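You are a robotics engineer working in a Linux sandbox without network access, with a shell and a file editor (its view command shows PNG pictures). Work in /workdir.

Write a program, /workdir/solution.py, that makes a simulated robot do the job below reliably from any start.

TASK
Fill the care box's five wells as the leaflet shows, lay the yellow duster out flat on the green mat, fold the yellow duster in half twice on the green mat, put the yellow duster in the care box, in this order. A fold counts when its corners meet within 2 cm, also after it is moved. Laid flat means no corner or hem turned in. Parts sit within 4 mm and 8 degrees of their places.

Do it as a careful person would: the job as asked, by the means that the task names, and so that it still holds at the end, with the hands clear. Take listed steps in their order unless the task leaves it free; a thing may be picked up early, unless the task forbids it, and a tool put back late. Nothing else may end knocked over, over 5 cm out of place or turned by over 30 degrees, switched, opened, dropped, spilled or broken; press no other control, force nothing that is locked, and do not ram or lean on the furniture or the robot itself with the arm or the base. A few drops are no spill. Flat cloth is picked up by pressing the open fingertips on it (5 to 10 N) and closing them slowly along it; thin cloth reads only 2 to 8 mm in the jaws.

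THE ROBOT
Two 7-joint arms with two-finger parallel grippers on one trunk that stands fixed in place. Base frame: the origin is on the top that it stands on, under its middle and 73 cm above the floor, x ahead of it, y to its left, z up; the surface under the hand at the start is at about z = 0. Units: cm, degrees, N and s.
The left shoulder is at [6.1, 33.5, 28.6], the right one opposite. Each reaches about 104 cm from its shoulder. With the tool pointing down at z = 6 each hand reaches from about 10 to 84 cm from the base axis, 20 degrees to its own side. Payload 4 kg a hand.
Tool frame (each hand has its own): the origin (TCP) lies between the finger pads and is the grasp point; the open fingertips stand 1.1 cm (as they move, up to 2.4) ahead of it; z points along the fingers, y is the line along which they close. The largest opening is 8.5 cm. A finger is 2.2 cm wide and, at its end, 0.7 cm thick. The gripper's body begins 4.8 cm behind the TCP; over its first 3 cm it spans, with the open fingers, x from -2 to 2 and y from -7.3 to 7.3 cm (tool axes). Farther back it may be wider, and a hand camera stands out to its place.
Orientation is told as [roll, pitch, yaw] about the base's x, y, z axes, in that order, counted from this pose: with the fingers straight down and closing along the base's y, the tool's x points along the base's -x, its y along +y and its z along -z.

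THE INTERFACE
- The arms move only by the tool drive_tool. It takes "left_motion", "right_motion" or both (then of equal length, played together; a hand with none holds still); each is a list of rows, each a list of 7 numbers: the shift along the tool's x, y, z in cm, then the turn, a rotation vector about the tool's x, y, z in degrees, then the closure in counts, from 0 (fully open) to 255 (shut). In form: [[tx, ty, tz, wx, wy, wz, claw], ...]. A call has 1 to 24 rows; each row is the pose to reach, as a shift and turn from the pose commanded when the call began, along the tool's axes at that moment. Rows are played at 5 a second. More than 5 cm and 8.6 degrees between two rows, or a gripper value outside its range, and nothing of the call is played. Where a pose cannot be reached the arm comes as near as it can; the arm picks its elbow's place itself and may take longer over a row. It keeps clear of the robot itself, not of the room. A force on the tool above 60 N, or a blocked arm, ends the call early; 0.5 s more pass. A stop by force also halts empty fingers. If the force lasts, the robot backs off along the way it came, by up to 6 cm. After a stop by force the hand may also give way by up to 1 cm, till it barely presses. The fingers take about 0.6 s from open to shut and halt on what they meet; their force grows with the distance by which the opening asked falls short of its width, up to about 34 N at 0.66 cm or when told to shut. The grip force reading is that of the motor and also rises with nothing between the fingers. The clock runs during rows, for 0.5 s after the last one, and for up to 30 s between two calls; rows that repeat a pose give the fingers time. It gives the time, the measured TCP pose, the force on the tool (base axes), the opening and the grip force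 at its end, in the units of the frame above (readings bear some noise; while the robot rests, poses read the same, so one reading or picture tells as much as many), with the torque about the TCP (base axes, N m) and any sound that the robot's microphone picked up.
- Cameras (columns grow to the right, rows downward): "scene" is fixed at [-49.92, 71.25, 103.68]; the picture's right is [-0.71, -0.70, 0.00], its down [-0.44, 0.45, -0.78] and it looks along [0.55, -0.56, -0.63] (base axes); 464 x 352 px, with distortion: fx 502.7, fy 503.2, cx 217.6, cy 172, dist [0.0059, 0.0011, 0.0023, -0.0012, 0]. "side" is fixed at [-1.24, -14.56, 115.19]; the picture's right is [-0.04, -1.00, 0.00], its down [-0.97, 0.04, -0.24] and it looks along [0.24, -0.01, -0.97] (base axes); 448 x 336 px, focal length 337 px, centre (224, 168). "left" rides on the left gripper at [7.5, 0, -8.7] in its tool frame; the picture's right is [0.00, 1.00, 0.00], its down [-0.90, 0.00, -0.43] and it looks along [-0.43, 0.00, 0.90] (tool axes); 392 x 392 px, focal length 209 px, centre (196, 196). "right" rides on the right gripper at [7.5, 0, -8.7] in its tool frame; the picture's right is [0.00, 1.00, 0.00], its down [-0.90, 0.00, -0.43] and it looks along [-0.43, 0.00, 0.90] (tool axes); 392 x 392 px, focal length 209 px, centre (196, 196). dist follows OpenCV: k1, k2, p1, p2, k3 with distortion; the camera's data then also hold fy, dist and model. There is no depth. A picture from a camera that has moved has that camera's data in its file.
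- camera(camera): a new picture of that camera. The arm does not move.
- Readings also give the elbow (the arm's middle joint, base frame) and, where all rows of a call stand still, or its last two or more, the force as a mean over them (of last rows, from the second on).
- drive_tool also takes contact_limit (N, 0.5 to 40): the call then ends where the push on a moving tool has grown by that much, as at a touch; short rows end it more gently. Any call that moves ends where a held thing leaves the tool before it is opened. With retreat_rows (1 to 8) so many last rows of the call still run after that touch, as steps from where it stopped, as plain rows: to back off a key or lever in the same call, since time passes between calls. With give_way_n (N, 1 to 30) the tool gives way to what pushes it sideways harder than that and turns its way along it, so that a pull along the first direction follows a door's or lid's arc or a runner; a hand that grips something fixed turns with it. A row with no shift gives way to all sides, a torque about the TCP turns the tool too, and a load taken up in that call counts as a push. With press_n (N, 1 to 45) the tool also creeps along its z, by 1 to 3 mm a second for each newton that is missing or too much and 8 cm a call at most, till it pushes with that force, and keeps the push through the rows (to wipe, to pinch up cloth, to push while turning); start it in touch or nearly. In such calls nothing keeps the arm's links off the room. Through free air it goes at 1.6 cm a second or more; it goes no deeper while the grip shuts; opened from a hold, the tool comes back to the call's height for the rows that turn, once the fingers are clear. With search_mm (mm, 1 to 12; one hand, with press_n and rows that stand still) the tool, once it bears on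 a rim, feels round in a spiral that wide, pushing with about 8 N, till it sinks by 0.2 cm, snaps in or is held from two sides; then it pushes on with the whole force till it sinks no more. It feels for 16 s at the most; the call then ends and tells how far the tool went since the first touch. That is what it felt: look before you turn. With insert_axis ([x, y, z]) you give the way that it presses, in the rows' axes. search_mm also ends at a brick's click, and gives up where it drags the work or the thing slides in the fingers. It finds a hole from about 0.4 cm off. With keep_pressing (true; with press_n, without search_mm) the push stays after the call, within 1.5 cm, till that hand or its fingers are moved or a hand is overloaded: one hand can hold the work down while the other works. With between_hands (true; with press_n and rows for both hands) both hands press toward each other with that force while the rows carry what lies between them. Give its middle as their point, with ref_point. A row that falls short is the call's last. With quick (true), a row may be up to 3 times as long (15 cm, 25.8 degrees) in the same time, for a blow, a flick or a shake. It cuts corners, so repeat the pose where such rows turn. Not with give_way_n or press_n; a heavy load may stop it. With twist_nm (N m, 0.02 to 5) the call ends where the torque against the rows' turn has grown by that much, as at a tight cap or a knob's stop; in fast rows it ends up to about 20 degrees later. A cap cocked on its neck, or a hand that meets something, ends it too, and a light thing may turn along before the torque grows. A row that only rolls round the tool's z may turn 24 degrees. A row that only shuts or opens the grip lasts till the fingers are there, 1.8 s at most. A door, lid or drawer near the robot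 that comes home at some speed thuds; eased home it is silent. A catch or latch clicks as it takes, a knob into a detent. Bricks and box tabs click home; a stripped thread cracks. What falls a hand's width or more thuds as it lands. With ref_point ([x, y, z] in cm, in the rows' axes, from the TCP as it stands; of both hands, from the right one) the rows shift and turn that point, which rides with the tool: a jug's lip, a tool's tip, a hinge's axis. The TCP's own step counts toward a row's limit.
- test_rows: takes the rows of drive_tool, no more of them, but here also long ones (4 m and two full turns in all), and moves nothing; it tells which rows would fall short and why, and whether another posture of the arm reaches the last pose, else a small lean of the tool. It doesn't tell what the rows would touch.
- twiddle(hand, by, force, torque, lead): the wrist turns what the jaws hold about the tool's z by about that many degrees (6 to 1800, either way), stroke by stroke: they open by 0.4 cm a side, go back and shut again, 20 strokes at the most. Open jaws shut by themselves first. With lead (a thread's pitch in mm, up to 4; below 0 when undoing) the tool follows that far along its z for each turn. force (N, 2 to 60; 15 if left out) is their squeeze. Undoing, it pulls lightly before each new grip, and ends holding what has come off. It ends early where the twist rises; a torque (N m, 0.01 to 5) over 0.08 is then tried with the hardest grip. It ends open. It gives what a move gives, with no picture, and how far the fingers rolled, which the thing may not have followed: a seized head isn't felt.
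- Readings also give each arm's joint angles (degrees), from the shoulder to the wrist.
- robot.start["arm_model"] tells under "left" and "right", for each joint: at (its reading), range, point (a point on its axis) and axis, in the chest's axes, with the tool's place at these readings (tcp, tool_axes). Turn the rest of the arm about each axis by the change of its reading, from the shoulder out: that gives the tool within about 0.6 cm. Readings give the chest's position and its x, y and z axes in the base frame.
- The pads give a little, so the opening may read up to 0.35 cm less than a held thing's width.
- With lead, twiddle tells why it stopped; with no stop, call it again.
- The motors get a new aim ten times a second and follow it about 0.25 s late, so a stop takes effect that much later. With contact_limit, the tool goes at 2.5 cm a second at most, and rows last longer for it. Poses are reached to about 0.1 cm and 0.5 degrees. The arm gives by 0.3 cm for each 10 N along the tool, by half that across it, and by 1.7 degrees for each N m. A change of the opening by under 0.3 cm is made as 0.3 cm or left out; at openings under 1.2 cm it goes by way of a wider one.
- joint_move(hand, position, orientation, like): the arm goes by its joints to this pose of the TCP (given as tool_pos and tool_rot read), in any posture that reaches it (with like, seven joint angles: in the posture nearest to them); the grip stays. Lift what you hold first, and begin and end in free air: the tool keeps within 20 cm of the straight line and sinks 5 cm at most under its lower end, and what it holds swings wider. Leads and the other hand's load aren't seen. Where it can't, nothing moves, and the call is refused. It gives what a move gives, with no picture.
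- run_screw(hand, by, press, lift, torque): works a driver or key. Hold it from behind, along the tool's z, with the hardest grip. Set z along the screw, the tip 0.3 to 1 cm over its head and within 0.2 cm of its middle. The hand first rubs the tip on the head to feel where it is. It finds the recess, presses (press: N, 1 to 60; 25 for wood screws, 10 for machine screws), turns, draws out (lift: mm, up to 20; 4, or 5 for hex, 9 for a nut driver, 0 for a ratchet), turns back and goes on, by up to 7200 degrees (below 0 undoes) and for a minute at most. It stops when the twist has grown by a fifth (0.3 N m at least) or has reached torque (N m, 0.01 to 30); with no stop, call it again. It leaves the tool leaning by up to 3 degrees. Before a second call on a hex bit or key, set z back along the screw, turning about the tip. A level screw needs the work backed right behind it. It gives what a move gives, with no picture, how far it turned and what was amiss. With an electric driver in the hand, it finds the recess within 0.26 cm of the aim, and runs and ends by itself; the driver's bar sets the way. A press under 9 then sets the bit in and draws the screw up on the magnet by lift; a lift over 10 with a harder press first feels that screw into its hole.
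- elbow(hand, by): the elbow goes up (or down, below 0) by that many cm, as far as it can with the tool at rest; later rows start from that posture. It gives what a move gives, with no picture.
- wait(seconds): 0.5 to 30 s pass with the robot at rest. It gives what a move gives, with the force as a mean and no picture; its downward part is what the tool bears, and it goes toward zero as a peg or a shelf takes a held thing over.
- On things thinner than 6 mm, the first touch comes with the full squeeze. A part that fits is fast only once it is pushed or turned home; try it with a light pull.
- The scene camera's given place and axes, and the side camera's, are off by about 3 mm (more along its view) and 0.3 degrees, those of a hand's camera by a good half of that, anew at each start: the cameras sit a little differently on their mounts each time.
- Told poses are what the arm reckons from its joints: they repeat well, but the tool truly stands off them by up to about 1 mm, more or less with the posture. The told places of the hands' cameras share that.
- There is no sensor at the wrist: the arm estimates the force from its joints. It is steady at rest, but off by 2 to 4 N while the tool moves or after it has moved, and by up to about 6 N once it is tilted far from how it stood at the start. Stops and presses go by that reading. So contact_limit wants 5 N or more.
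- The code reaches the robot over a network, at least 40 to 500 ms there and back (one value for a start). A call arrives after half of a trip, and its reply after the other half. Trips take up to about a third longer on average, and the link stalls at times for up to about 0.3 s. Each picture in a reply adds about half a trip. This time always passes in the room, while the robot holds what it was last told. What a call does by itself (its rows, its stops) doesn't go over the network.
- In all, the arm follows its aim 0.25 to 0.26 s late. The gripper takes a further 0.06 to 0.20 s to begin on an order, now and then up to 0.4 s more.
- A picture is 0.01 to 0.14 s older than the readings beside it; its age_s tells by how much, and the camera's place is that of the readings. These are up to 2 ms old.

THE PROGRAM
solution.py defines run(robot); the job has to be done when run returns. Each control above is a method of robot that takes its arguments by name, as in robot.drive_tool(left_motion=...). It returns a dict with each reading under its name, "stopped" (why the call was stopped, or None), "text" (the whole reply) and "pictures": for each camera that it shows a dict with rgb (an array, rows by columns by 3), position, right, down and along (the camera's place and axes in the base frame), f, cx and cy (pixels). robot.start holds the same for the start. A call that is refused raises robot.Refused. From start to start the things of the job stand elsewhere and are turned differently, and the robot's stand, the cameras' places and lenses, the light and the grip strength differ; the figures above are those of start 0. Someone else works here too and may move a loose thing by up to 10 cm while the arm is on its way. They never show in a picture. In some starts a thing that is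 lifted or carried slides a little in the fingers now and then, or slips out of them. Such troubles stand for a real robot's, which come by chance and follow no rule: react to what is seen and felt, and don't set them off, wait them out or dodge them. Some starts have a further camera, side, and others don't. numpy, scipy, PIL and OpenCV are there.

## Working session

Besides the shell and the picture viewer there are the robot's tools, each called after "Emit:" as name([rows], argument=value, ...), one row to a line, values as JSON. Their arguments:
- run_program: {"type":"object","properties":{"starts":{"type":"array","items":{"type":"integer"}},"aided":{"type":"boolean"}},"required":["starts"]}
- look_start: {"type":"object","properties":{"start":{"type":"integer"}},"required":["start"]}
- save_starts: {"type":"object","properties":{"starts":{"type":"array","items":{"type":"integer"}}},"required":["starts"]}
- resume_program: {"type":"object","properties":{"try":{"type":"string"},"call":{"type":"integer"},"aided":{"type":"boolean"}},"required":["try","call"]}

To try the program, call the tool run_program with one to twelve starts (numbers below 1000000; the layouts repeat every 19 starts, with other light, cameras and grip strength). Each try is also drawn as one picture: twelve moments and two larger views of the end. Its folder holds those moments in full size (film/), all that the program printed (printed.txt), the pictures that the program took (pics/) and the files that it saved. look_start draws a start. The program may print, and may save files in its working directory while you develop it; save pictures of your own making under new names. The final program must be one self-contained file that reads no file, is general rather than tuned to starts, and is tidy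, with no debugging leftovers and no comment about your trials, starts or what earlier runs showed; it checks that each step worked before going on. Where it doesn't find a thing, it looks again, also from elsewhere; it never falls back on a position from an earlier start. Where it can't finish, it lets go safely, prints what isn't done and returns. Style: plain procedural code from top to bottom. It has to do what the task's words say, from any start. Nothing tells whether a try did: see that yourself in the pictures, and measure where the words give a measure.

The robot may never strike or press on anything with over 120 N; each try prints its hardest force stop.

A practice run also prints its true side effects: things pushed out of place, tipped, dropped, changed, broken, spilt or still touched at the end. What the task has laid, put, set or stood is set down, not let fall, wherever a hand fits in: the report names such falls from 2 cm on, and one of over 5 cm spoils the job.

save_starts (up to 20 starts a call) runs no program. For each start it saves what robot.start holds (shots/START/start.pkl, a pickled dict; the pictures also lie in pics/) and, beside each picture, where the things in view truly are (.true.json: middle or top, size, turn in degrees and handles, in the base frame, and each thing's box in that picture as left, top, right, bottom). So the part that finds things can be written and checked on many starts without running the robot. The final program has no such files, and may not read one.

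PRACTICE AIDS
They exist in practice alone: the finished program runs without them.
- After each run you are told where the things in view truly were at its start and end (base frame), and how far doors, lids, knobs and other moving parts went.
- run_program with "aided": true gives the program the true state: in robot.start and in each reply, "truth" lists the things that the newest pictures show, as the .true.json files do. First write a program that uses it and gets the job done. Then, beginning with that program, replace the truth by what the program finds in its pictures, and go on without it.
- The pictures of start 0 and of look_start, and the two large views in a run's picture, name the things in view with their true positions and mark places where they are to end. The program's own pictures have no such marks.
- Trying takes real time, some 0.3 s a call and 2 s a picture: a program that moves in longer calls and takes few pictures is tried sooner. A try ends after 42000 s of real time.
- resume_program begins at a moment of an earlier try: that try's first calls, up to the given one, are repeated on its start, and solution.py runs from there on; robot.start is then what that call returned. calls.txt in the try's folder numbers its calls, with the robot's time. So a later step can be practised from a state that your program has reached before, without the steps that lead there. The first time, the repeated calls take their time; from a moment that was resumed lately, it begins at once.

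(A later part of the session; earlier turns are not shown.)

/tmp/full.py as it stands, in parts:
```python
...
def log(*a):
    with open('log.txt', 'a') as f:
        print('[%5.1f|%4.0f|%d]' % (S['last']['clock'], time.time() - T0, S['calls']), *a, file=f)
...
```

View /workdir/v/a.png

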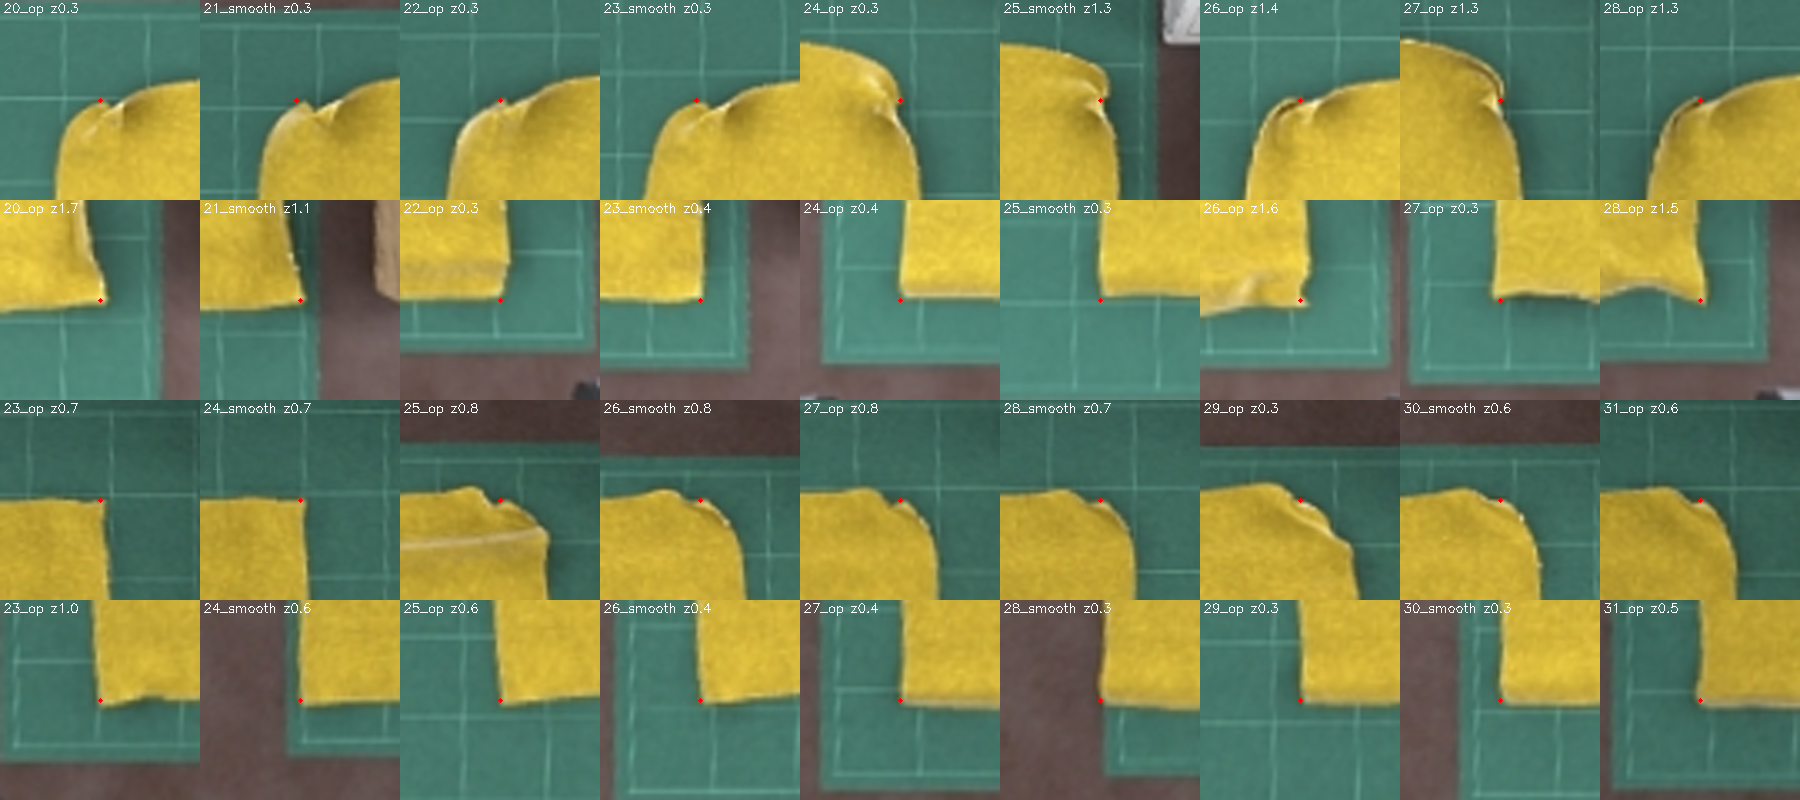

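```bash
cd /workdir; cat > dev/t23.py <<'E'
import sys,glob,re,numpy as np
for d in sorted(glob.glob(sys.argv[1]),key=lambda s:int(s.split('start')[1])):
    L=open(d+'/log.txt').read()
    L=re.sub(r'\n(?!\[\s*\d+\.\d\|)',' ',L).split('\n')
    print(d)
    prev=None
    for i,l in enumerate(L):
        m=re.match(r'\[\s*([\d.]+)\|\s*(\d+)\|(\d+)\] (heap|op|smooth|fold1|fold2|stow) duster (\[\[.*\]\]) ([\d.]+) (\S+)',l)
        if m:
            C=np.array(eval(m.group(5))); c=C.mean(0)
            a=re.search(r'area (\d+) sides, cuts (\[.*?\]) (\[.*?\])',L[i+1])
            if len(sys.argv)>2 and a and int(a.group(1))<int(sys.argv[2]) and m.group(4) in('op','heap'): print('  ',m.group(2),m.group(4),a.group(1)); continue
            print('  ',m.group(2),m.group(3),m.group(4),c[:2].round(1),'z',C[:,2].round(1),'top',m.group(6),'open',m.group(7),a and a.groups())
E
python3 dev/t23.py 'runs/032_*' 850 | awk '{ if ($0 ~ /^runs/ || $0 ~ /top/) printf "\n%s", $0; else printf " |%s", $3 }' | cut -c1-210
```

```text
runs/032_start19 |295 |483
   1122 180 op [40.7  8.6] z [0.3 0.3 0.4 2.9] top 2.9 open 0.93 ('920', '[30.1 29.9 32.  29.7]', '[0.4 0.6 0.6 1.5]')
   1229 195 smooth [43.3 10.4] z [0.3 0.3 0.4 2.6] top 2.6 open 0.99 ('980', '[31.  31.5 31.5 31.2]', '[0.1 0.4 0.5 0.4]')
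   1477 208 fold1 [37.2  6.4] z [0.3 0.4 0.5 0.3] top 1.8 open 0.52 ('509', '[31.8 15.9 32.1 15.9]', '[0.  0.5 0.6 0.1]')
   2380 235 fold2 [42.6  7.2] z [0.3 0.3 0.3 1.5] top 3.0 open 0.34 ('325', '[17.8 24.6 19.3 14.6]', '[2.3 3.3 0.4 0.1]') |348 |422 |441 |553
   3900 314 op [37.8  7. ] z [1.2 0.3 1.  0.7] top 1.7 open 0.96 ('953', '[31.3 30.8 30.8 30.7]', '[0.5 0.5 0.1 0.9]')
   4014 329 smooth [38.4  8. ] z [1.  0.3 0.3 0.7] top 1.2 open 0.99 ('980', '[31.8 30.7 31.2 31.5]', '[0.2 0.3 0.4 0.6]')
   4255 342 fold1 [36.8  5.5] z [0.3 0.6 0.7 1. ] top 1.6 open 0.51 ('509', '[32.1 15.7 32.3 15.9]', '[0.1 0.3 0.6 0. ]')
   4956 364 fold2 [40.3  8.6] z [0.3 0.3 0.3 0.8] top 3.6 open 0.3 ('283', '[17.6 18.9 18.  15.1]', '[2.5 2.4 0.5 0.1]') |292 |367 |486
   6194 424 op [39.2  7.7] z [1.7 0.4 0.3 1.7] top 1.9 open 0.98 ('972', '[31.6 30.9 31.1 31.6]', '[1.4 1.3 0.8 0.4]')
   6315 439 smooth [36.2  4.6] z [1.6 0.3 0.3 1.4] top 1.6 open 0.98 ('987', '[31.5 31.1 31.6 31.7]', '[0.8 0.7 0.6 0.5]')
   6512 452 fold1 [37.1  5.8] z [1.8 1.3 0.6 1.5] top 3.0 open 0.49 ('487', '[32.  14.  32.2 16.6]', '[0.4 1.  0.7 0.7]')
   7326 474 fold2 [40.7  7.6] z [1.6 0.4 0.3 0.3] top 3.3 open 0.31 ('298', '[17.  19.4 20.1 16.2]', '[2.4 3.3 1.8 0.2]') |304 |212 |362 |586
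   8581 552 op [38.   9.4] z [0.3 0.9 0.3 0.3] top 1.7 open 0.98 ('964', '[31.4 30.8 31.3 31.2]', '[0.6 1.  1.3 0.7]')
   8706 567 smooth [34.4 12.4] z [0.3 0.9 0.3 0.3] top 1.0 open 0.99 ('980', '[31.5 31.4 31.5 31. ]', '[0.6 0.7 0.3 0.7]')
   8931 583 op [40.6  8. ] z [0.3 0.5 0.3 0.3] top 1.5 open 0.97 ('962', '[31.5 30.9 31.5 30.5]', '[0.6 0.6 0.6 1. ]')
   9059 598 smooth [40.9  8. ] z [0.3 0.3 0.3 0.3] top 1.3 open 0.98 ('973', '[31.6 30.9 31.3 31.1]', '[0.3 0.5 0.4 0.7]')
   9342 611 fold1 [36.9  5.9] z [0.7 0.6 0.4 0.3] top 1.8 open 0.52 ('502', '[31.7 15.3 32.5 16. ]', '[0.1 1.2 0.4 0.1]')
   9821 629 fold2 [41.8  8.4] z [0.7 0.3 1.4 0.5] top 4.8 open 0.28 ('272', '[17.9 17.9 17.2 15.1]', '[2.2 2.1 0.3 0.8]')
   9955 639 stow [ 39.5 -20. ] z [1.4 1.  2.1 1.1] top 4.3 open 0.28 ('277', '[20.1 20.3 16.9 14.1]', '[5.3 1.6 0.2 0.5]')
runs/032_start20 |316 |342 |771
   1490 163 op [41.1 13.4] z [0.3 0.3 0.3 0.9] top 2.1 open 0.97 ('947', '[31.4 31.  30.8 30.1]', '[0.8 0.2 0.4 1.1]')
   1670 178 smooth [42.3 14.6] z [0.3 0.3 0.3 0.3] top 1.0 open 1.0 ('972', '[31.2 31.3 31.3 30.9]', '[0.1 0.3 0.3 0.7]')
   1959 191 fold1 [36.8 10.8] z [0.3 0.4 0.6 0.4] top 1.7 open 0.5 ('494', '[31.6 15.6 31.6 15.5]', '[0.2 0.5 0.2 0.1]')
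   2360 205 fold2 [37.6 11.8] z [0.4 0.5 0.3 0.3] top 2.6 open 0.27 ('248', '[15.9 15.7 16.  15.6]', '[0.3 0.4 0.4 0.4]')
   2510 215 stow [ 37.4 -15. ] z [1.4 1.1 0.9 1. ] top 4.0 open 0.27 ('264', '[15.8 17.  17.6 15.3]', '[0.8 1.7 0.2 0.1]')
runs/032_start21 |290 |251 |556
   1659 173 op [37.9 22.5] z [0.5 0.3 1.6 0.3] top 1.6 open 0.98 ('937', '[30.5 30.9 30.9 30.4]', '[0.5 0.7 0.5 0.3]')
   1832 188 smooth [39.2 24.7] z [0.3 0.3 0.8 0.3] top 1.2 open 0.99 ('950', '[30.6 30.9 31.4 30.4]', '[0.4 0.4 0.5 0.2]')
   2079 201 fold1 [37.2 20.6] z [1.1 0.7 0.8 1.4] top 1.7 open 0.5 ('487', '[31.3 15.5 31.6 15.5]', '[0.  0.4 0.4 0.2]')
   2907 223 fold2 [40.2 22.6] z [0.5 0.3 0.3 1.6] top 3.3 open 0.31 ('295', '[19.4 19.4 17.2 15. ]', '[3.3 1.2 0.2 0.1]') |286 |282 |306 |584
   4343 302 op [37.7 24. ] z [0.3 0.7 0.3 0.3] top 1.8 open 0.95 ('917', '[30.5 30.4 30.8 29.9]', '[0.5 0.6 2.2 0.3]')
   4542 317 smooth [37.  25.1] z [0.3 0.4 0.3 0.3] top 0.9 open 1.0 ('962', '[31. 31. 31. 31.]', '[0.4 0.1 0.4 0.3]')
   4898 330 fold1 [36.8 20.7] z [0.3 0.3 0.4 0.3] top 1.6 open 0.5 ('493', '[31.5 15.6 31.3 15.8]', '[0.1 0.6 0.4 0.3]')
   5241 344 fold2 [37.7 21.4] z [0.3 0.4 0.6 0.3] top 3.4 open 0.26 ('253', '[16.3 15.7 16.5 15.9]', '[0.7 0.6 0.4 1.7]')
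   5475 354 stow [36.2 -6.4] z [1.  1.1 1.4 0.9] top 3.9 open 0.26 ('262', '[15.6 15.8 18.3 15.7]', '[0.4 0.7 0.8 1. ]') |319 |426
   6664 397 op [41.5 23.2] z [0.3 0.3 0.4 0.8] top 1.8 open 0.91 ('878', '[29.3 31.4 29.3 29. ]', '[1.8 1.  0.2 0.7]')
   7024 413 op [37.8 23.4] z [0.3 0.3 0.3 0.8] top 1.6 open 0.97 ('947', '[31.1 30.3 31.1 31. ]', '[1.  0.9 0.8 0.7]')
   7208 428 smooth [37.1 26.8] z [0.3 0.3 0.5 0.4] top 0.9 open 1.0 ('953', '[30.9 31.1 31.1 30.4]', '[0.6 0.3 0.5 0.3]')
   7457 441 fold1 [37.  20.7] z [0.4 0.3 0.3 0.7] top 1.7 open 0.5 ('485', '[31.6 15.5 31.6 15.3]', '[0.2 0.5 0.7 1. ]')
   8197 463 fold2 [39.5 23.1] z [0.6 1.1 0.6 0.4] top 2.9 open 0.29 ('284', '[16.4 17.7 19.2 15.3]', '[0.5 3.1 0.4 0. ]') |275 |351 |743
   9296 525 op [37.8 22.4] z [0.3 0.3 0.7 1.2] top 2.2 open 0.97 ('929', '[30.9 30.1 31.1 30.1]', '[0.5 0.5 1.  0.4]')
   9474 540 smooth [37.2 24. ] z [0.3 0.3 0.6 0.8] top 1.2 open 0.99 ('949', '[31.  30.5 31.1 30.7]', '[0.5 0.1 0.7 0.5]')
   9708 553 fold1 [37.6 20.3] z [0.3 0.3 0.3 0.8] top 2.0 open 0.51 ('487', '[31.4 15.  32.  15.8]', '[0.1 0.2 1.4 0.1]')
   10409 575 fold2 [41.2 22. ] z [0.3 0.4 0.3 0.3] top 3.8 open 0.31 ('305', '[18.6 19.7 17.6 16. ]', '[2.4 0.9 1.2 0.3]')
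runs/032_start22 |277 |356 |680
   1388 186 op [36.  23.9] z [0.3 0.3 0.3 0.9] top 2.2 open 0.91 ('875', '[28.5 29.3 31.2 29.4]', '[1.1 0.4 0.6 1.2]') |459 |640
   2594 234 op [40.9 22.2] z [1.3 0.5 0.3 0.8] top 1.8 open 0.94 ('910', '[29.6 29.9 31.5 29.8]', '[0.5 0.7 0.8 0.6]')
   2904 248 op [37.6 24.5] z [1.  0.8 0.3 0.3] top 1.7 open 0.98 ('942', '[31.1 30.3 31.  30.6]', '[0.3 0.8 1.  0.5]')
   3047 265 smooth [37.3 21.6] z [0.8 0.9 0.3 0.4] top 1.2 open 1.0 ('965', '[30.9 30.6 31.4 31.3]', '[0.1 0.6 0.6 0.2]')
   3245 278 fold1 [36.4 20.7] z [0.4 0.3 0.3 0.8] top 2.0 open 0.53 ('501', '[31.4 15.5 33.1 15.9]', '[0.1 0.6 2.3 0.4]')
   3684 301 fold2 [47.  21.2] z [1.4 0.3 0.5 0.5] top 3.7 open 0.34 ('317', '[13.3 19.1 18.  28. ]', '[0.6 0.1 4.6 5.1]') |283 |559 |816
   5121 361 op [41.2 23.7] z [0.6 0.3 0.3 0.3] top 1.6 open 0.96 ('937', '[31.1 30.6 31.3 29.7]', '[0.3 0.5 0.7 1.2]')
   5245 376 smooth [43.2 21.5] z [0.5 0.4 0.8 0.3] top 1.4 open 0.99 ('958', '[31.  31.  31.4 30.4]', '[0.2 0.6 0.3 0.4]')
   5456 389 fold1 [36.5 20.6] z [0.9 0.4 0.3 0.5] top 1.5 open 0.53 ('493', '[31.9 15.7 31.3 15.6]', '[0.2 0.3 0.5 0.3]')
   5815 403 fold2 [37.5 21.3] z [1.4 0.3 0.4 0.7] top 3.2 open 0.25 ('258', '[16.2 16.6 16.1 15.8]', '[0.5 0.4 0.3 1.2]')
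   5965 413 stow [37.2 -6.8] z [2.  0.9 1.1 1.4] top 3.7 open 0.26 ('260', '[15.6 16.6 17.  15.8]', '[0.6 0.3 0.8 1. ]')
runs/032_start23 |293 |428 |513 |716
   2302 202 op [37.  32.4] z [0.3 0.4 0.3 1.2] top 3.0 open 0.9 ('883', '[29.9 31.9 28.1 29.3]', '[0.9 1.5 0.7 0.4]')
   2699 217 op [39.9 33.6] z [0.3 0.4 0.7 1.2] top 1.6 open 0.96 ('948', '[31.3 30.8 31.5 30. ]', '[0.5 1.  0.5 0.5]')
   2888 234 smooth [39.2 31.2] z [0.6 0.3 0.3 0.8] top 1.1 open 0.98 ('951', '[30.7 30.4 31.6 30.6]', '[0.  0.6 0.2 0.3]')
   3140 247 fold1 [36.3 30.4] z [0.5 0.5 0.9 0.8] top 1.8 open 0.53 ('517', '[31.6 17.  33.2 15.1]', '[0.1 1.9 0.4 0.4]')
   3505 271 fold2 [45.2 33. ] z [0.3 0.5 0.5 0.8] top 4.2 open 0.28 ('260', '[13.4 22.8 20.1 13.4]', '[2.  2.4 2.6 2.1]') |376 |794
   4370 313 op [40.7 32.8] z [0.3 1.9 0.8 0.7] top 1.9 open 0.97 ('960', '[31.3 31.1 31.6 30.4]', '[0.4 0.5 0.8 1.2]')
   4633 330 smooth [40.2 36.2] z [0.3 0.7 0.9 0.6] top 1.2 open 0.99 ('975', '[31.1 31.6 31.6 30.8]', '[0.1 0.6 0.7 0.7]')
   4962 343 fold1 [36.4 30.8] z [0.8 1.3 0.3 0.4] top 1.8 open 0.52 ('503', '[31.7 16.1 32.4 15.5]', '[0.1 0.8 0.5 1.4]')
   5981 365 fold2 [39.7 33. ] z [0.3 1.  0.3 0.3] top 3.2 open 0.29 ('276', '[16.7 17.5 18.4 15.4]', '[1.5 2.9 0.4 0.3]') |276 |338 |379 |595
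   7612 443 op [41.3 33.3] z [0.3 0.3 0.7 0.3] top 2.7 open 0.9 ('876', '[31.6 29.  30.8 27.2]', '[0.4 0.4 1.4 0.2]')
   7899 457 op [36.9 33.8] z [1.1 0.8 0.6 0.3] top 2.2 open 0.96 ('927', '[32.1 30.2 29.7 30.4]', '[0.7 1.1 2.  0.9]')
   8052 472 smooth [35.4 33.7] z [0.7 0.7 0.5 0.3] top 1.0 open 1.0 ('982', '[31.4 31.4 31.5 31. ]', '[0.3 0.4 0.4 0.1]')
   8263 485 fold1 [36.8 30.1] z [1.  0.3 0.3 0.3] top 2.8 open 0.5 ('496', '[31.5 15.7 32.4 15.5]', '[0.1 0.5 1.6 0.1]')
   9095 507 fold2 [36.9 31.6] z [1.1 0.6 0.6 0.6] top 3.2 open 0.27 ('256', '[16.1 16.2 16.5 15.7]', '[0.1 1.5 0.1 1.2]')
   9312 517 stow [36.7  3. ] z [1.2 1.6 1.4 1.6] top 3.7 open 0.27 ('261', '[14.9 17.8 18.2 15.5]', '[1.6 2.8 1.5 0.4]') |273 |368 |455 |787
   10666 591 op [37.1 34.2] z [0.3 0.4 0.3 1.2] top 1.8 open 0.94 ('920', '[31.1 31.  30.9 29. ]', '[0.8 2.  0.3 0.7]')
   10956 608 op [41.3 32.5] z [0.3 0.9 0.3 1.2] top 2.1 open 0.94 ('919', '[31.4 30.6 31.2 28.6]', '[0.5 1.7 0.6 0.6]')
   11241 622 op [36.6 34.6] z [0.3 0.8 0.3 1.2] top 1.8 open 0.96 ('946', '[31.5 30.2 31.5 30.5]', '[0.6 2.2 1.1 0.5]')
   11408 637 smooth [35.8 36. ] z [0.3 0.5 0.3 1.5] top 1.5 open 0.99 ('973', '[31.3 31.1 31.6 30.8]', '[0.1 0.6 0.3 0.5]')
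   11642 650 fold1 [36.5 30.6] z [0.4 0.3 0.5 1.7] top 1.8 open 0.5 ('496', '[31.4 15.4 32.2 15.8]', '[0.1 1.  0.4 0. ]')
   12178 664 fold2 [36.2 30.8] z [0.6 0.3 0.9 2.1] top 3.2 open 0.24 ('254', '[16.5 15.6 15.7 16.2]', '[0.3 0.5 0.2 0.8]')
   12437 674 stow [35.6  1.9] z [1.  1.  1.6 2.6] top 3.6 open 0.26 ('257', '[16.3 16.3 17.1 15. ]', '[0.9 0.7 0.9 0.5]')
runs/032_start24 |279 |382 |439 |508 |585
   3056 209 op [41.  31.3] z [1.3 0.3 0.3 0.3] top 2.5 open 0.87 ('853', '[26.9 31.  28.7 30.1]', '[0.5 0.8 0.9 0.4]')
   3294 224 op [38.  33.9] z [1.3 0.7 0.3 1. ] top 1.3 open 0.97 ('954', '[31.5 30.4 30.5 31.2]', '[0.4 0.1 0.3 0.7]')
   3414 239 smooth [37.9 38.5] z [0.6 0.7 0.3 0.6] top 1.0 open 0.99 ('973', '[31.1 31.2 31.  31.4]', '[0.2 0.  0.4 0.5]')
   3693 259 op [41.8 32.4] z [0.7 0.8 0.3 0.6] top 1.9 open 0.95 ('931', '[31.5 30.7 31.2 29.1]', '[0.5 0.2 0.2 1.7]')
   3827 274 smooth [41.5 35.2] z [0.5 0.8 0.3 0.4] top 1.4 open 0.99 ('966', '[31.2 31.1 31.3 30.9]', '[0.2 0.1 0.3 1.8]')
   4085 288 op [38.8 34.6] z [0.4 0.8 0.3 0.4] top 1.6 open 0.96 ('943', '[31.3 30.6 31.1 30.2]', '[0.4 0.5 0.4 1.7]')
   4269 303 smooth [38.2 39.5] z [0.3 0.7 0.3 0.3] top 1.3 open 0.98 ('960', '[31.2 30.9 31.3 30.7]', '[0.3 0.5 0.5 1.5]')
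   4684 317 op [41.6 32.9] z [0.3 0.3 0.3 0.3] top 1.5 open 0.96 ('941', '[31.3 30.5 31.2 30.3]', '[0.6 0.6 0.5 2.4]')
   4907 334 smooth [41.  37.5] z [0.3 0.6 0.3 0.3] top 1.5 open 0.98 ('961', '[31.1 31.  31.3 30.9]', '[0.3 0.5 0.5 1.7]')
   5192 348 op [38.8 34.2] z [0.3 0.6 0.3 0.5] top 1.7 open 0.95 ('933', '[31.2 30.  31.2 30.1]', '[0.3 0.3 0.6 1.6]')
   5340 363 smooth [41.4 31.1] z [0.3 0.3 0.3 0.3] top 1.4 open 0.97 ('951', '[31.3 30.4 31.3 30.7]', '[0.3 0.3 0.5 1.7]')
   5713 378 op [38.7 30.6] z [0.3 0.5 0.3 0.3] top 3.1 open 0.92 ('901', '[31.5 31.6 30.2 28.1]', '[1.8 1.2 2.3 0.4]')
   6010 394 op [41.  34.4] z [0.3 0.3 0.3 0.5] top 1.8 open 0.96 ('936', '[31.4 31.  30.7 30. ]', '[2.8 0.6 0.5 0.4]')
   6177 409 smooth [44.6 37.6] z [0.3 0.7 0.3 0.4] top 1.5 open 0.99 ('966', '[31.3 31.7 30.9 30.7]', '[1.  0.8 0.2 0.3]')
   6506 423 op [37.8 32.4] z [0.3 0.7 0.3 0.3] top 2.3 open 0.96 ('932', '[31.4 30.3 31.  30.1]', '[1.2 0.3 2.2 0.3]')
   6649 438 smooth [38.5 36.6] z [0.3 0.7 0.3 0.4] top 1.5 open 0.97 ('945', '[31.  31.6 30.8 29.8]', '[0.9 0.8 0.4 0.3]')
   6930 451 fold1 [37.3 30.6] z [0.6 1.7 1.7 0.5] top 2.0 open 0.5 ('497', '[31.  15.9 32.4 15.4]', '[0.2 0.5 0.6 0.1]')
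   7792 481 fold2 [42.3 32.8] z [0.3 1.2 0.3 0.8] top 4.1 open 0.28 ('271', '[20.4 17.7 14.2 15.6]', '[3.6 0.  0.1 1.4]') |266 |277 |352 |544
   9375 556 op [37.4 33.4] z [0.4 0.9 1.6 0.8] top 3.3 open 0.86 ('862', '[30.6 29.2 30.8 26.6]', '[0.8 0.7 0.2 0.1]')
   9844 574 op [42.4 33.3] z [1.2 1.4 0.8 1. ] top 2.2 open 0.94 ('931', '[31.4 30.7 31.4 28.9]', '[1.1 0.7 0.7 0.3]')
   10072 588 op [37.3 33.1] z [1.5 1.1 0.9 0.6] top 1.9 open 0.93 ('914', '[30.3 31.7 31.2 28.5]', '[1.  1.5 0.6 1.3]')
   10357 602 op [42.6 33.3] z [1.6 1.2 1.3 0.3] top 1.6 open 0.96 ('946', '[31.  30.6 31.4 30.7]', '[1.2 1.3 0.9 0.9]')
   10478 617 smooth [43.3 35.8] z [1.1 1.  1.3 0.3] top 1.3 open 1.0 ('968', '[31.  31.6 31.5 30.4]', '[0.1 0.8 0.6 0.5]')
   10676 630 fold1 [37.2 30.8] z [1.5 1.7 0.3 0.3] top 1.7 open 0.49 ('501', '[31.7 15.9 32.  15.6]', '[0.1 0.9 0.5 0.1]')
   11180 656 fold2 [37.4 31.8] z [0.3 1.7 0.3 0.4] top 2.2 open 0.26 ('254', '[16.  16.1 15.9 15.7]', '[0.2 0.6 0.3 0.3]')
   11346 666 stow [37.5  4.2] z [0.9 2.4 0.9 0.9] top 3.5 open 0.27 ('253', '[15.3 15.8 17.1 15.7]', '[0.6 0.8 0.9 0.1]')
runs/032_start25 |271 |305 |310 |680
   1901 186 op [41.7 11.9] z [0.4 0.3 0.3 0.3] top 1.8 open 0.96 ('944', '[31.2 31.2 31.6 29.1]', '[0.8 0.7 0.5 0.2]')
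   2065 201 smooth [41.6 15. ] z [0.3 0.3 0.3 0.3] top 0.9 open 0.99 ('976', '[31.4 31.3 31.5 30.8]', '[0.3 0.4 0.4 0.5]')
   2367 214 fold1 [36.5 10.6] z [0.7 0.5 0.3 0.5] top 1.5 open 0.52 ('504', '[31.9 15.9 31.7 15.7]', '[0.1 0.4 0.4 0.1]')
   3120 249 fold2 [42.7 12.4] z [0.3 0.3 0.4 0.3] top 3.8 open 0.32 ('302', '[27.9 28.1 13.2 14.1]', '[11.6  0.1  0.3  0.1]') |293 |527
   3958 296 op [37.2 13. ] z [1.  0.4 2.  0.7] top 2.1 open 0.92 ('910', '[31.6 29.2 30.1 30.2]', '[1.  0.1 1.  0.5]')
   4231 310 op [40.6 13.7] z [0.6 0.6 1.1 0.9] top 1.8 open 0.95 ('937', '[31.4 29.8 30.8 30.7]', '[0.1 0.5 0.6 0.7]')
   4403 325 smooth [39.8 16.6] z [0.6 0.3 0.7 0.3] top 1.0 open 0.99 ('968', '[31.4 31.2 31.2 30.7]', '[0.2 0.3 0.3 0.5]')
   4637 338 fold1 [36.8 10.9] z [0.9 0.6 0.3 0.3] top 1.7 open 0.51 ('504', '[32.  16.  32.1 15.5]', '[0.2 0.7 0.2 0.2]')
   5029 360 fold2 [38.8 13.1] z [0.3 0.3 0.5 0.6] top 3.1 open 0.26 ('264', '[16.  16.  17.1 16.4]', '[0.4 1.7 0.3 0.5]')
   5176 370 stow [ 35.6 -17.1] z [0.9 1.  1.1 1. ] top 3.8 open 0.27 ('250', '[15.6 16.4 16.2 15.4]', '[0.3 1.4 0.3 0.3]')
runs/032_start26 |263 |338 |772
   1456 221 op [40.4 13.1] z [0.3 0.3 0.4 0.3] top 1.4 open 0.96 ('959', '[30.9 30.7 31.5 31.1]', '[0.8 0.4 0.8 0.6]')
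   1612 236 smooth [40.4 10.7] z [0.3 0.3 0.6 0.3] top 0.8 open 1.0 ('988', '[31.4 31.3 31.7 31.3]', '[0.4 0.3 0.2 0.2]')
   1889 249 fold1 [36.4 10. ] z [0.6 0.6 0.8 0.6] top 1.5 open 0.53 ('508', '[32.  15.8 32.1 15.8]', '[0.2 0.2 0.2 0.1]')
   2251 263 fold2 [36.8 11.8] z [0.7 0.8 0.3 0.3] top 2.3 open 0.26 ('254', '[16.2 15.8 15.7 16.1]', '[0.2 0.3 0.4 0.4]')
   2440 273 stow [ 35.6 -17.8] z [1.5 1.6 0.9 1.1] top 4.1 open 0.26 ('252', '[16.8 16.6 15.3 15.4]', '[0.4 0.5 0.5 1. ]')
runs/032_start28
runs/032_start30 |307 |360 |587 |694
   1778 196 op [33.6 28.4] z [0.3 0.3 0.3 2.2] top 3.3 open 0.88 ('870', '[31.5 28.6 30.6 27.3]', '[0.7 0.2 0.3 0.6]')
   2095 210 op [39.4 28.7] z [0.6 0.3 0.3 1.4] top 1.4 open 1.0 ('983', '[31.5 31.1 31.5 31.4]', '[0.2 0.5 0.5 0.5]')
   2257 225 smooth [39.8 31. ] z [0.3 0.3 0.3 1.1] top 1.1 open 1.0 ('987', '[31.3 31.6 31.8 31. ]', '[0.1 0.3 0.6 0.4]')
   2562 239 op [33.8 29.3] z [0.3 0.3 0.3 1. ] top 1.9 open 0.96 ('948', '[31.5 30.7 31.4 29.5]', '[0.1 0.2 0.1 0.4]')
   2711 254 smooth [32.6 31. ] z [0.3 0.3 0.3 1.1] top 1.1 open 1.0 ('992', '[31.5 31.6 31.6 31.3]', '[0.1 0.2 0.5 0.3]')
   2909 267 fold1 [35.2 25.6] z [0.4 0.3 0.3 0.3] top 1.7 open 0.52 ('500', '[32.  15.7 31.9 15.5]', '[0.  0.3 0.6 0. ]')
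   3426 294 fold2 [41.6 28.3] z [0.3 0.4 0.3 0.5] top 3.2 open 0.4 ('378', '[17.2 27.5 16.1 22.4]', '[3.1 0.2 1.5 3.3]') |367 |325 |754 |849
   5131 367 op [39.6 27.1] z [0.4 0.3 0.3 1.6] top 2.0 open 0.96 ('931', '[31.5 29.6 31.4 30. ]', '[0.1 1.5 0.6 0.8]')
   5259 382 smooth [40.  25.2] z [0.3 0.3 0.3 1.2] top 1.2 open 0.99 ('978', '[31.3 30.8 31.6 31.4]', '[0.1 1.3 0.3 0.1]')
   5591 396 op [38.9 28.8] z [0.3 0.3 0.3 0.4] top 1.5 open 0.99 ('970', '[31.6 30.8 31.1 31.3]', '[1.4 0.2 0.9 0.6]')
   5751 413 smooth [38.6 29.1] z [0.3 0.3 0.3 0.4] top 1.1 open 1.0 ('978', '[31.3 31.2 31.3 31.2]', '[0.2 0.3 0.5 0.3]')
   6022 426 fold1 [35.1 25.7] z [1.  0.3 0.4 0.8] top 1.8 open 0.52 ('499', '[32.  15.7 31.7 15.6]', '[0.1 0.  0.7 0.1]')
   6849 448 fold2 [32.4 25.9] z [0.3 0.3 0.3 0.6] top 3.5 open 0.26 ('251', '[15.3 15.6 16.3 16.3]', '[0.2 0.6 0.4 0.3]')
   7029 458 stow [31.2 -3.2] z [1.  1.  0.9 1.4] top 3.6 open 0.26 ('254', '[16.4 15.8 15.5 15.9]', '[0.5 0.7 0.2 0.3]')
runs/032_start32
runs/032_start36 |289 |330 |722
   1595 202 op [40.1 16.9] z [0.3 0.3 1.7 0.4] top 1.9 open 0.96 ('926', '[31.1 30.3 30.2 30.8]', '[2.2 0.6 0.4 1. ]')
   1755 217 smooth [40.8 14.8] z [0.3 0.3 1.1 0.3] top 2.1 open 0.98 ('941', '[30.8 30.  31.2 31.3]', '[2.3 0.6 0.1 0.5]')
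   1995 231 op [36.5 18.2] z [0.3 0.3 0.3 0.3] top 2.6 open 0.95 ('923', '[30.7 29.2 31.6 30.7]', '[2.5 0.7 0.6 0.4]')
   2154 246 smooth [38.2 15.3] z [0.3 0.3 0.4 0.3] top 1.8 open 0.97 ('928', '[30.4 29.1 31.5 31.3]', '[2.  0.8 0.3 0.5]')
   2426 261 op [37.4 19. ] z [0.3 0.3 0.4 0.3] top 1.9 open 0.96 ('930', '[29.7 31.1 31.5 30.3]', '[0.7 0.4 0.8 2.1]')
   2581 276 smooth [39.5 15.8] z [1.3 0.3 0.3 0.3] top 1.8 open 0.97 ('939', '[30.2 30.7 31.3 30.7]', '[0.4 0.4 0.4 1.6]')
   2911 290 op [36.8 17.4] z [1.4 0.3 1.6 0.3] top 1.9 open 0.93 ('903', '[30.5 29.8 31.1 29.6]', '[2.1 1.3 0.5 0.4]')
   3186 305 op [37.8 18.6] z [1.3 0.3 0.3 0.3] top 1.9 open 0.95 ('914', '[30.2 30.  31.1 30.5]', '[0.8 0.3 1.3 2.2]')
   3456 320 op [37.3 16.6] z [1.3 0.3 1.5 0.3] top 1.9 open 0.96 ('917', '[30.7 29.8 30.6 30.8]', '[2.4 1.1 0.4 0.8]')
   3569 337 smooth [41.  20.1] z [1.6 0.4 0.4 0.3] top 1.9 open 0.98 ('946', '[30.5 30.4 31.3 31.2]', '[2.  0.7 0.3 0.3]')
   3771 353 op [41.2 19. ] z [1.5 0.3 0.5 0.3] top 2.0 open 0.96 ('928', '[31.5 30.3 30.2 30.9]', '[2.1 2.4 0.8 0.5]')
   3893 368 smooth [41.8 17.6] z [0.5 0.3 0.3 0.3] top 2.0 open 0.97 ('934', '[31.4 29.5 30.5 31.3]', '[0.6 2.  0.3 0.3]')
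   4101 383 op [38.2 18. ] z [0.4 0.4 0.3 0.3] top 1.9 open 0.96 ('919', '[30.1 30.6 31.6 29.6]', '[2.2 1.  0.1 0.5]')
   4260 398 smooth [39.6 21.5] z [0.6 0.3 0.3 0.3] top 2.1 open 0.98 ('935', '[30.1 30.6 31.7 30.6]', '[2.1 0.5 0.7 0.6]')
   4635 414 op [41.  18.2] z [1.1 0.3 0.3 0.3] top 2.0 open 0.98 ('935', '[31.4 30.5 30.3 31.1]', '[2.3 1.7 0.5 0.9]')
   4820 429 smooth [40.6 15.8] z [0.3 0.3 0.3 0.3] top 1.9 open 0.99 ('941', '[31.1 29.9 31.  31.4]', '[0.7 2.3 0.5 0.4]')
   5097 444 op [38.  17.6] z [0.6 0.3 0.3 0.3] top 2.0 open 0.94 ('906', '[30.1 29.8 31.4 29.6]', '[2.2 0.4 0.2 0.8]')
   5395 459 op [37.8 19. ] z [0.6 0.5 1.2 0.3] top 2.0 open 0.95 ('915', '[30.7 30.2 31.  30. ]', '[0.7 0.2 1.3 2.1]')
   5561 474 smooth [40.  21.4] z [0.3 0.3 0.7 0.3] top 1.9 open 0.99 ('942', '[30.5 31.3 31.3 30.2]', '[0.4 0.2 0.4 2.2]')
   5881 490 op [37.1 17.6] z [0.3 0.3 1.4 0.3] top 2.0 open 0.95 ('903', '[30.8 29.9 30.4 30.1]', '[2.4 1.5 0.3 1. ]')
   6132 505 op [37.  19.2] z [0.3 0.3 0.5 0.3] top 2.0 open 0.92 ('896', '[30.3 30.1 31.  29. ]', '[1.1 0.1 0.5 2.3]')
   6484 522 op [36.8 16.4] z [0.3 0.3 0.8 0.3] top 2.1 open 0.91 ('882', '[30.8 29.5 30.8 28.7]', '[2.2 1.1 0.6 1.3]')
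   6767 537 op [36.4 18.3] z [0.3 0.3 1.7 0.3] top 2.1 open 0.92 ('889', '[30.5 30.4 30.9 28.3]', '[0.9 0.7 0.8 2.2]')
   7105 551 op [36.5 17.1] z [0.3 0.3 0.3 0.4] top 2.2 open 0.91 ('870', '[30.1 28.5 31.5 28.4]', '[2.3 1.1 0.2 0.8]')
   7378 566 op [36.8 18.5] z [0.3 0.3 0.7 0.3] top 1.9 open 0.97 ('927', '[30.5 31.7 31.5 29. ]', '[0.8 0.3 1.1 2.3]')
   7521 581 smooth [36.8 21.8] z [0.3 0.3 0.7 0.5] top 1.9 open 0.97 ('931', '[30.1 31.3 31.6 29.7]', '[0.4 0.  0.7 2.3]')
   7809 595 op [37.1 18. ] z [0.3 0.3 0.5 0.7] top 2.0 open 0.95 ('911', '[30.4 30.2 30.6 30.3]', '[2.5 1.2 0.4 0.8]')
   8098 610 op [37.  18.8] z [0.3 0.3 0.3 0.3] top 1.9 open 0.91 ('871', '[30.4 28.8 31.  28.4]', '[0.9 0.1 0.9 2.3]') |835
   8702 642 op [36.4 18.2] z [0.3 0.3 0.3 0.3] top 1.9 open 0.91 ('867', '[30.2 29.8 30.1 28.4]', '[0.9 0.1 0.3 2.4]') |827 |828 |835 |825 |832
   10624 736 op [35.9 18. ] z [0.3 0.9 0.3 0.3] top 2.1 open 0.88 ('853', '[30.3 29.6 31.5 26.3]', '[0.9 0.1 0.7 2.2]') |830
```

```bash
cd /workdir; cat > dev/t24.py <<'E'
import sys,glob,re,numpy as np
rows=[]
for g in sys.argv[2:]:
 for d in glob.glob(g):
    try: L=open(d+'/log.txt').read()
    except: continue
    L=re.sub(r'\n(?!\[\s*\d+\.\d\|)',' ',L).split('\n')
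    for i,l in enumerate(L):
        m=re.match(r'\[\s*([\d.]+)\|\s*(\d+)\|(\d+)\] (%s) duster (\[\[.*\]\]) ([\d.]+) (\S+)'%sys.argv[1],l)
        if m:
            C=np.array(eval(m.group(5)))
            a=re.search(r'area (\d+) sides, cuts (\[.*?\]) (\[.*?\])',L[i+1])
            ds=sorted((round(float(np.linalg.norm(C[i]-C[j])),1),i,j) for i in range(4) for j in range(i))
            if sys.argv[1]=='fold1':
                pr=sorted(ds[:2],key=lambda p:-C[p[1]][1]); e=[]
                for _,i,j in pr:
                    t,b=(i,j) if C[i][2]>C[j][2] else (j,i); e.append((C[t]-C[b]).round(1).tolist())
                rows.append((ds[1][0],d[5:],e,m.group(6),a.groups()))
            else: rows.append((ds[-1][0],d[5:],m.group(6),a.groups()))
for r in sorted(rows): print(*r)
E
python3 dev/t24.py fold1 'runs/032_*' 'runs/026_*' 'runs/025_*'
```

```text
0.4 026_start1 [[0.1, 0.2, 0.0], [-0.4, -0.2, 0.0]] 1.6 ('499', '[31.6 15.6 32.  15.8]', '[0.1 0.7 0.5 0.2]')
0.4 032_start25 [[-0.4, 0.0, 0.2], [-0.3, 0.0, 0.2]] 1.5 ('504', '[31.9 15.9 31.7 15.7]', '[0.1 0.4 0.4 0.1]')
0.4 032_start30 [[-0.3, 0.1, 0.1], [-0.3, 0.2, 0.0]] 1.7 ('500', '[32.  15.7 31.9 15.5]', '[0.  0.3 0.6 0. ]')
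0.5 026_start8 [[-0.3, 0.0, 0.1], [0.4, 0.3, 0.0]] 1.8 ('506', '[32.1 15.8 32.2 15.7]', '[0.1 1.2 0.5 0.1]')
0.5 032_start26 [[0.3, 0.4, 0.0], [-0.3, -0.4, 0.2]] 1.5 ('508', '[32.  15.8 32.1 15.8]', '[0.2 0.2 0.2 0.1]')
0.6 025_start14 [[-0.4, -0.4, 0.2], [-0.4, -0.3, 0.2]] 1.6 ('499', '[32.1 15.6 31.4 15.8]', '[0.3 0.6 0.1 0.3]')
0.6 032_start21 [[-0.1, -0.2, 0.1], [0.5, -0.3, 0.0]] 1.6 ('493', '[31.5 15.6 31.3 15.8]', '[0.1 0.6 0.4 0.3]')
0.6 032_start22 [[-0.4, -0.3, 0.4], [-0.5, -0.3, 0.1]] 1.5 ('493', '[31.9 15.7 31.3 15.6]', '[0.2 0.3 0.5 0.3]')
0.6 032_start30 [[-0.5, -0.3, 0.2], [0.3, -0.3, 0.1]] 1.8 ('499', '[32.  15.7 31.7 15.6]', '[0.1 0.  0.7 0.1]')
0.7 032_start20 [[-0.4, 0.1, 0.1], [-0.6, -0.3, 0.2]] 1.7 ('494', '[31.6 15.6 31.6 15.5]', '[0.2 0.5 0.2 0.1]')
0.8 026_start3 [[-0.4, -0.6, 0.4], [-0.6, -0.5, 0.1]] 1.7 ('508', '[31.9 15.8 32.2 15.9]', '[0.  0.4 0.6 0.1]')
0.9 025_start10 [[0.5, -0.4, 0.0], [-0.6, 0.1, 0.7]] 1.8 ('510', '[32.3 15.8 31.9 16. ]', '[0.1 0.6 0.2 0.2]')
0.9 026_start4 [[-0.7, -0.6, 0.2], [-0.6, 0.1, 0.1]] 1.8 ('492', '[31.8 15.5 31.5 15.5]', '[0.1 0.5 0.4 0.1]')
0.9 032_start19 [[-0.2, -0.6, 0.7], [-0.6, 0.1, 0.1]] 1.6 ('509', '[32.1 15.7 32.3 15.9]', '[0.1 0.3 0.6 0. ]')
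0.9 032_start25 [[0.6, 0.2, 0.0], [-0.8, -0.2, 0.3]] 1.7 ('504', '[32.  16.  32.1 15.5]', '[0.2 0.7 0.2 0.2]')
1.0 026_start2 [[-0.4, 0.2, 0.3], [-0.8, 0.0, 0.6]] 1.8 ('503', '[31.9 15.8 31.7 15.8]', '[0.1 0.4 0.3 0.2]')
1.0 026_start5 [[-0.6, -0.8, 0.0], [-0.5, -0.4, 0.0]] 1.7 ('504', '[32.2 15.7 32.2 15.8]', '[0.3 0.6 0.7 0. ]')
1.3 032_start21 [[-0.3, 0.3, 0.1], [-0.8, 1.0, 0.4]] 1.7 ('485', '[31.6 15.5 31.6 15.3]', '[0.2 0.5 0.7 1. ]')
1.3 032_start23 [[-0.1, -0.9, 1.0], [0.3, -0.7, 0.4]] 1.8 ('503', '[31.7 16.1 32.4 15.5]', '[0.1 0.8 0.5 1.4]')
1.4 032_start24 [[1.1, -0.9, 0.0], [0.3, -0.8, 0.1]] 2.0 ('497', '[31.  15.9 32.4 15.4]', '[0.2 0.5 0.6 0.1]')
1.5 032_start19 [[1.0, 1.1, 0.1], [-0.3, -0.7, 0.1]] 1.8 ('502', '[31.7 15.3 32.5 16. ]', '[0.1 1.2 0.4 0.1]')
1.5 032_start23 [[-0.4, 0.3, 0.7], [1.2, -0.9, 0.0]] 2.8 ('496', '[31.5 15.7 32.4 15.5]', '[0.1 0.5 1.6 0.1]')
1.7 032_start21 [[1.4, -0.9, 0.3], [0.8, -0.3, 0.1]] 1.7 ('487', '[31.3 15.5 31.6 15.5]', '[0.  0.4 0.4 0.2]')
1.7 032_start23 [[0.4, -1.2, 1.2], [-0.6, -0.7, 0.1]] 1.8 ('496', '[31.4 15.4 32.2 15.8]', '[0.1 1.  0.4 0. ]')
1.7 032_start24 [[0.4, -0.8, 1.4], [0.0, -0.3, 1.2]] 1.7 ('501', '[31.7 15.9 32.  15.6]', '[0.1 0.9 0.5 0.1]')
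1.8 032_start19 [[0.8, 0.1, 0.5], [-0.1, 1.6, 0.9]] 3.0 ('487', '[32.  14.  32.2 16.6]', '[0.4 1.  0.7 0.7]')
1.9 026_start13 [[0.3, 0.3, 0.0], [1.1, 1.4, 0.7]] 2.2 ('503', '[31.5 15.9 32.  15.9]', '[0.1 1.3 0.9 0.2]')
1.9 026_start9 [[0.0, -1.6, 1.0], [1.2, 1.2, 0.6]] 1.7 ('494', '[31.2 15.5 32.1 15.8]', '[0.  0.8 0.8 0.2]')
2.9 026_start17 [[-0.7, -0.8, 0.8], [-2.2, -1.8, 0.3]] 1.9 ('503', '[31.5 15.4 32.3 16.1]', '[0.1 0.7 0.3 0.1]')
3.1 032_start21 [[-0.5, 0.9, 0.0], [-2.7, 1.4, 0.5]] 2.0 ('487', '[31.4 15.  32.  15.8]', '[0.1 0.2 1.4 0.1]')
3.2 026_start6 [[-3.1, -0.8, 0.4], [2.4, 0.7, 0.2]] 1.8 ('547', '[32.2 17.7 32.3 16.4]', '[0.4 1.  0.6 0.1]')
3.9 032_start22 [[-0.3, -2.6, 0.4], [-3.1, 2.4, 0.0]] 2.0 ('501', '[31.4 15.5 33.1 15.9]', '[0.1 0.6 2.3 0.4]')
4.0 026_start7 [[-3.3, -2.2, 0.4], [0.1, 2.5, 0.5]] 2.6 ('494', '[31.4 15.4 33.2 15.4]', '[0.6 1.8 1.1 0.1]')
4.0 032_start23 [[3.4, 2.1, 0.1], [-0.3, -2.1, 0.0]] 1.8 ('517', '[31.6 17.  33.2 15.1]', '[0.1 1.9 0.4 0.4]')
5.1 032_start19 [[-0.4, -0.2, 0.1], [-3.5, -3.7, 0.2]] 1.8 ('509', '[31.8 15.9 32.1 15.9]', '[0.  0.5 0.6 0.1]')
27.8 026_start0 [[21.3, 0.1, 0.0], [-5.7, -27.2, 0.0]] 2.1 ('862', '[31.5 26.  30.8 29.7]', '[0.1 2.  0.5 0.1]')
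```

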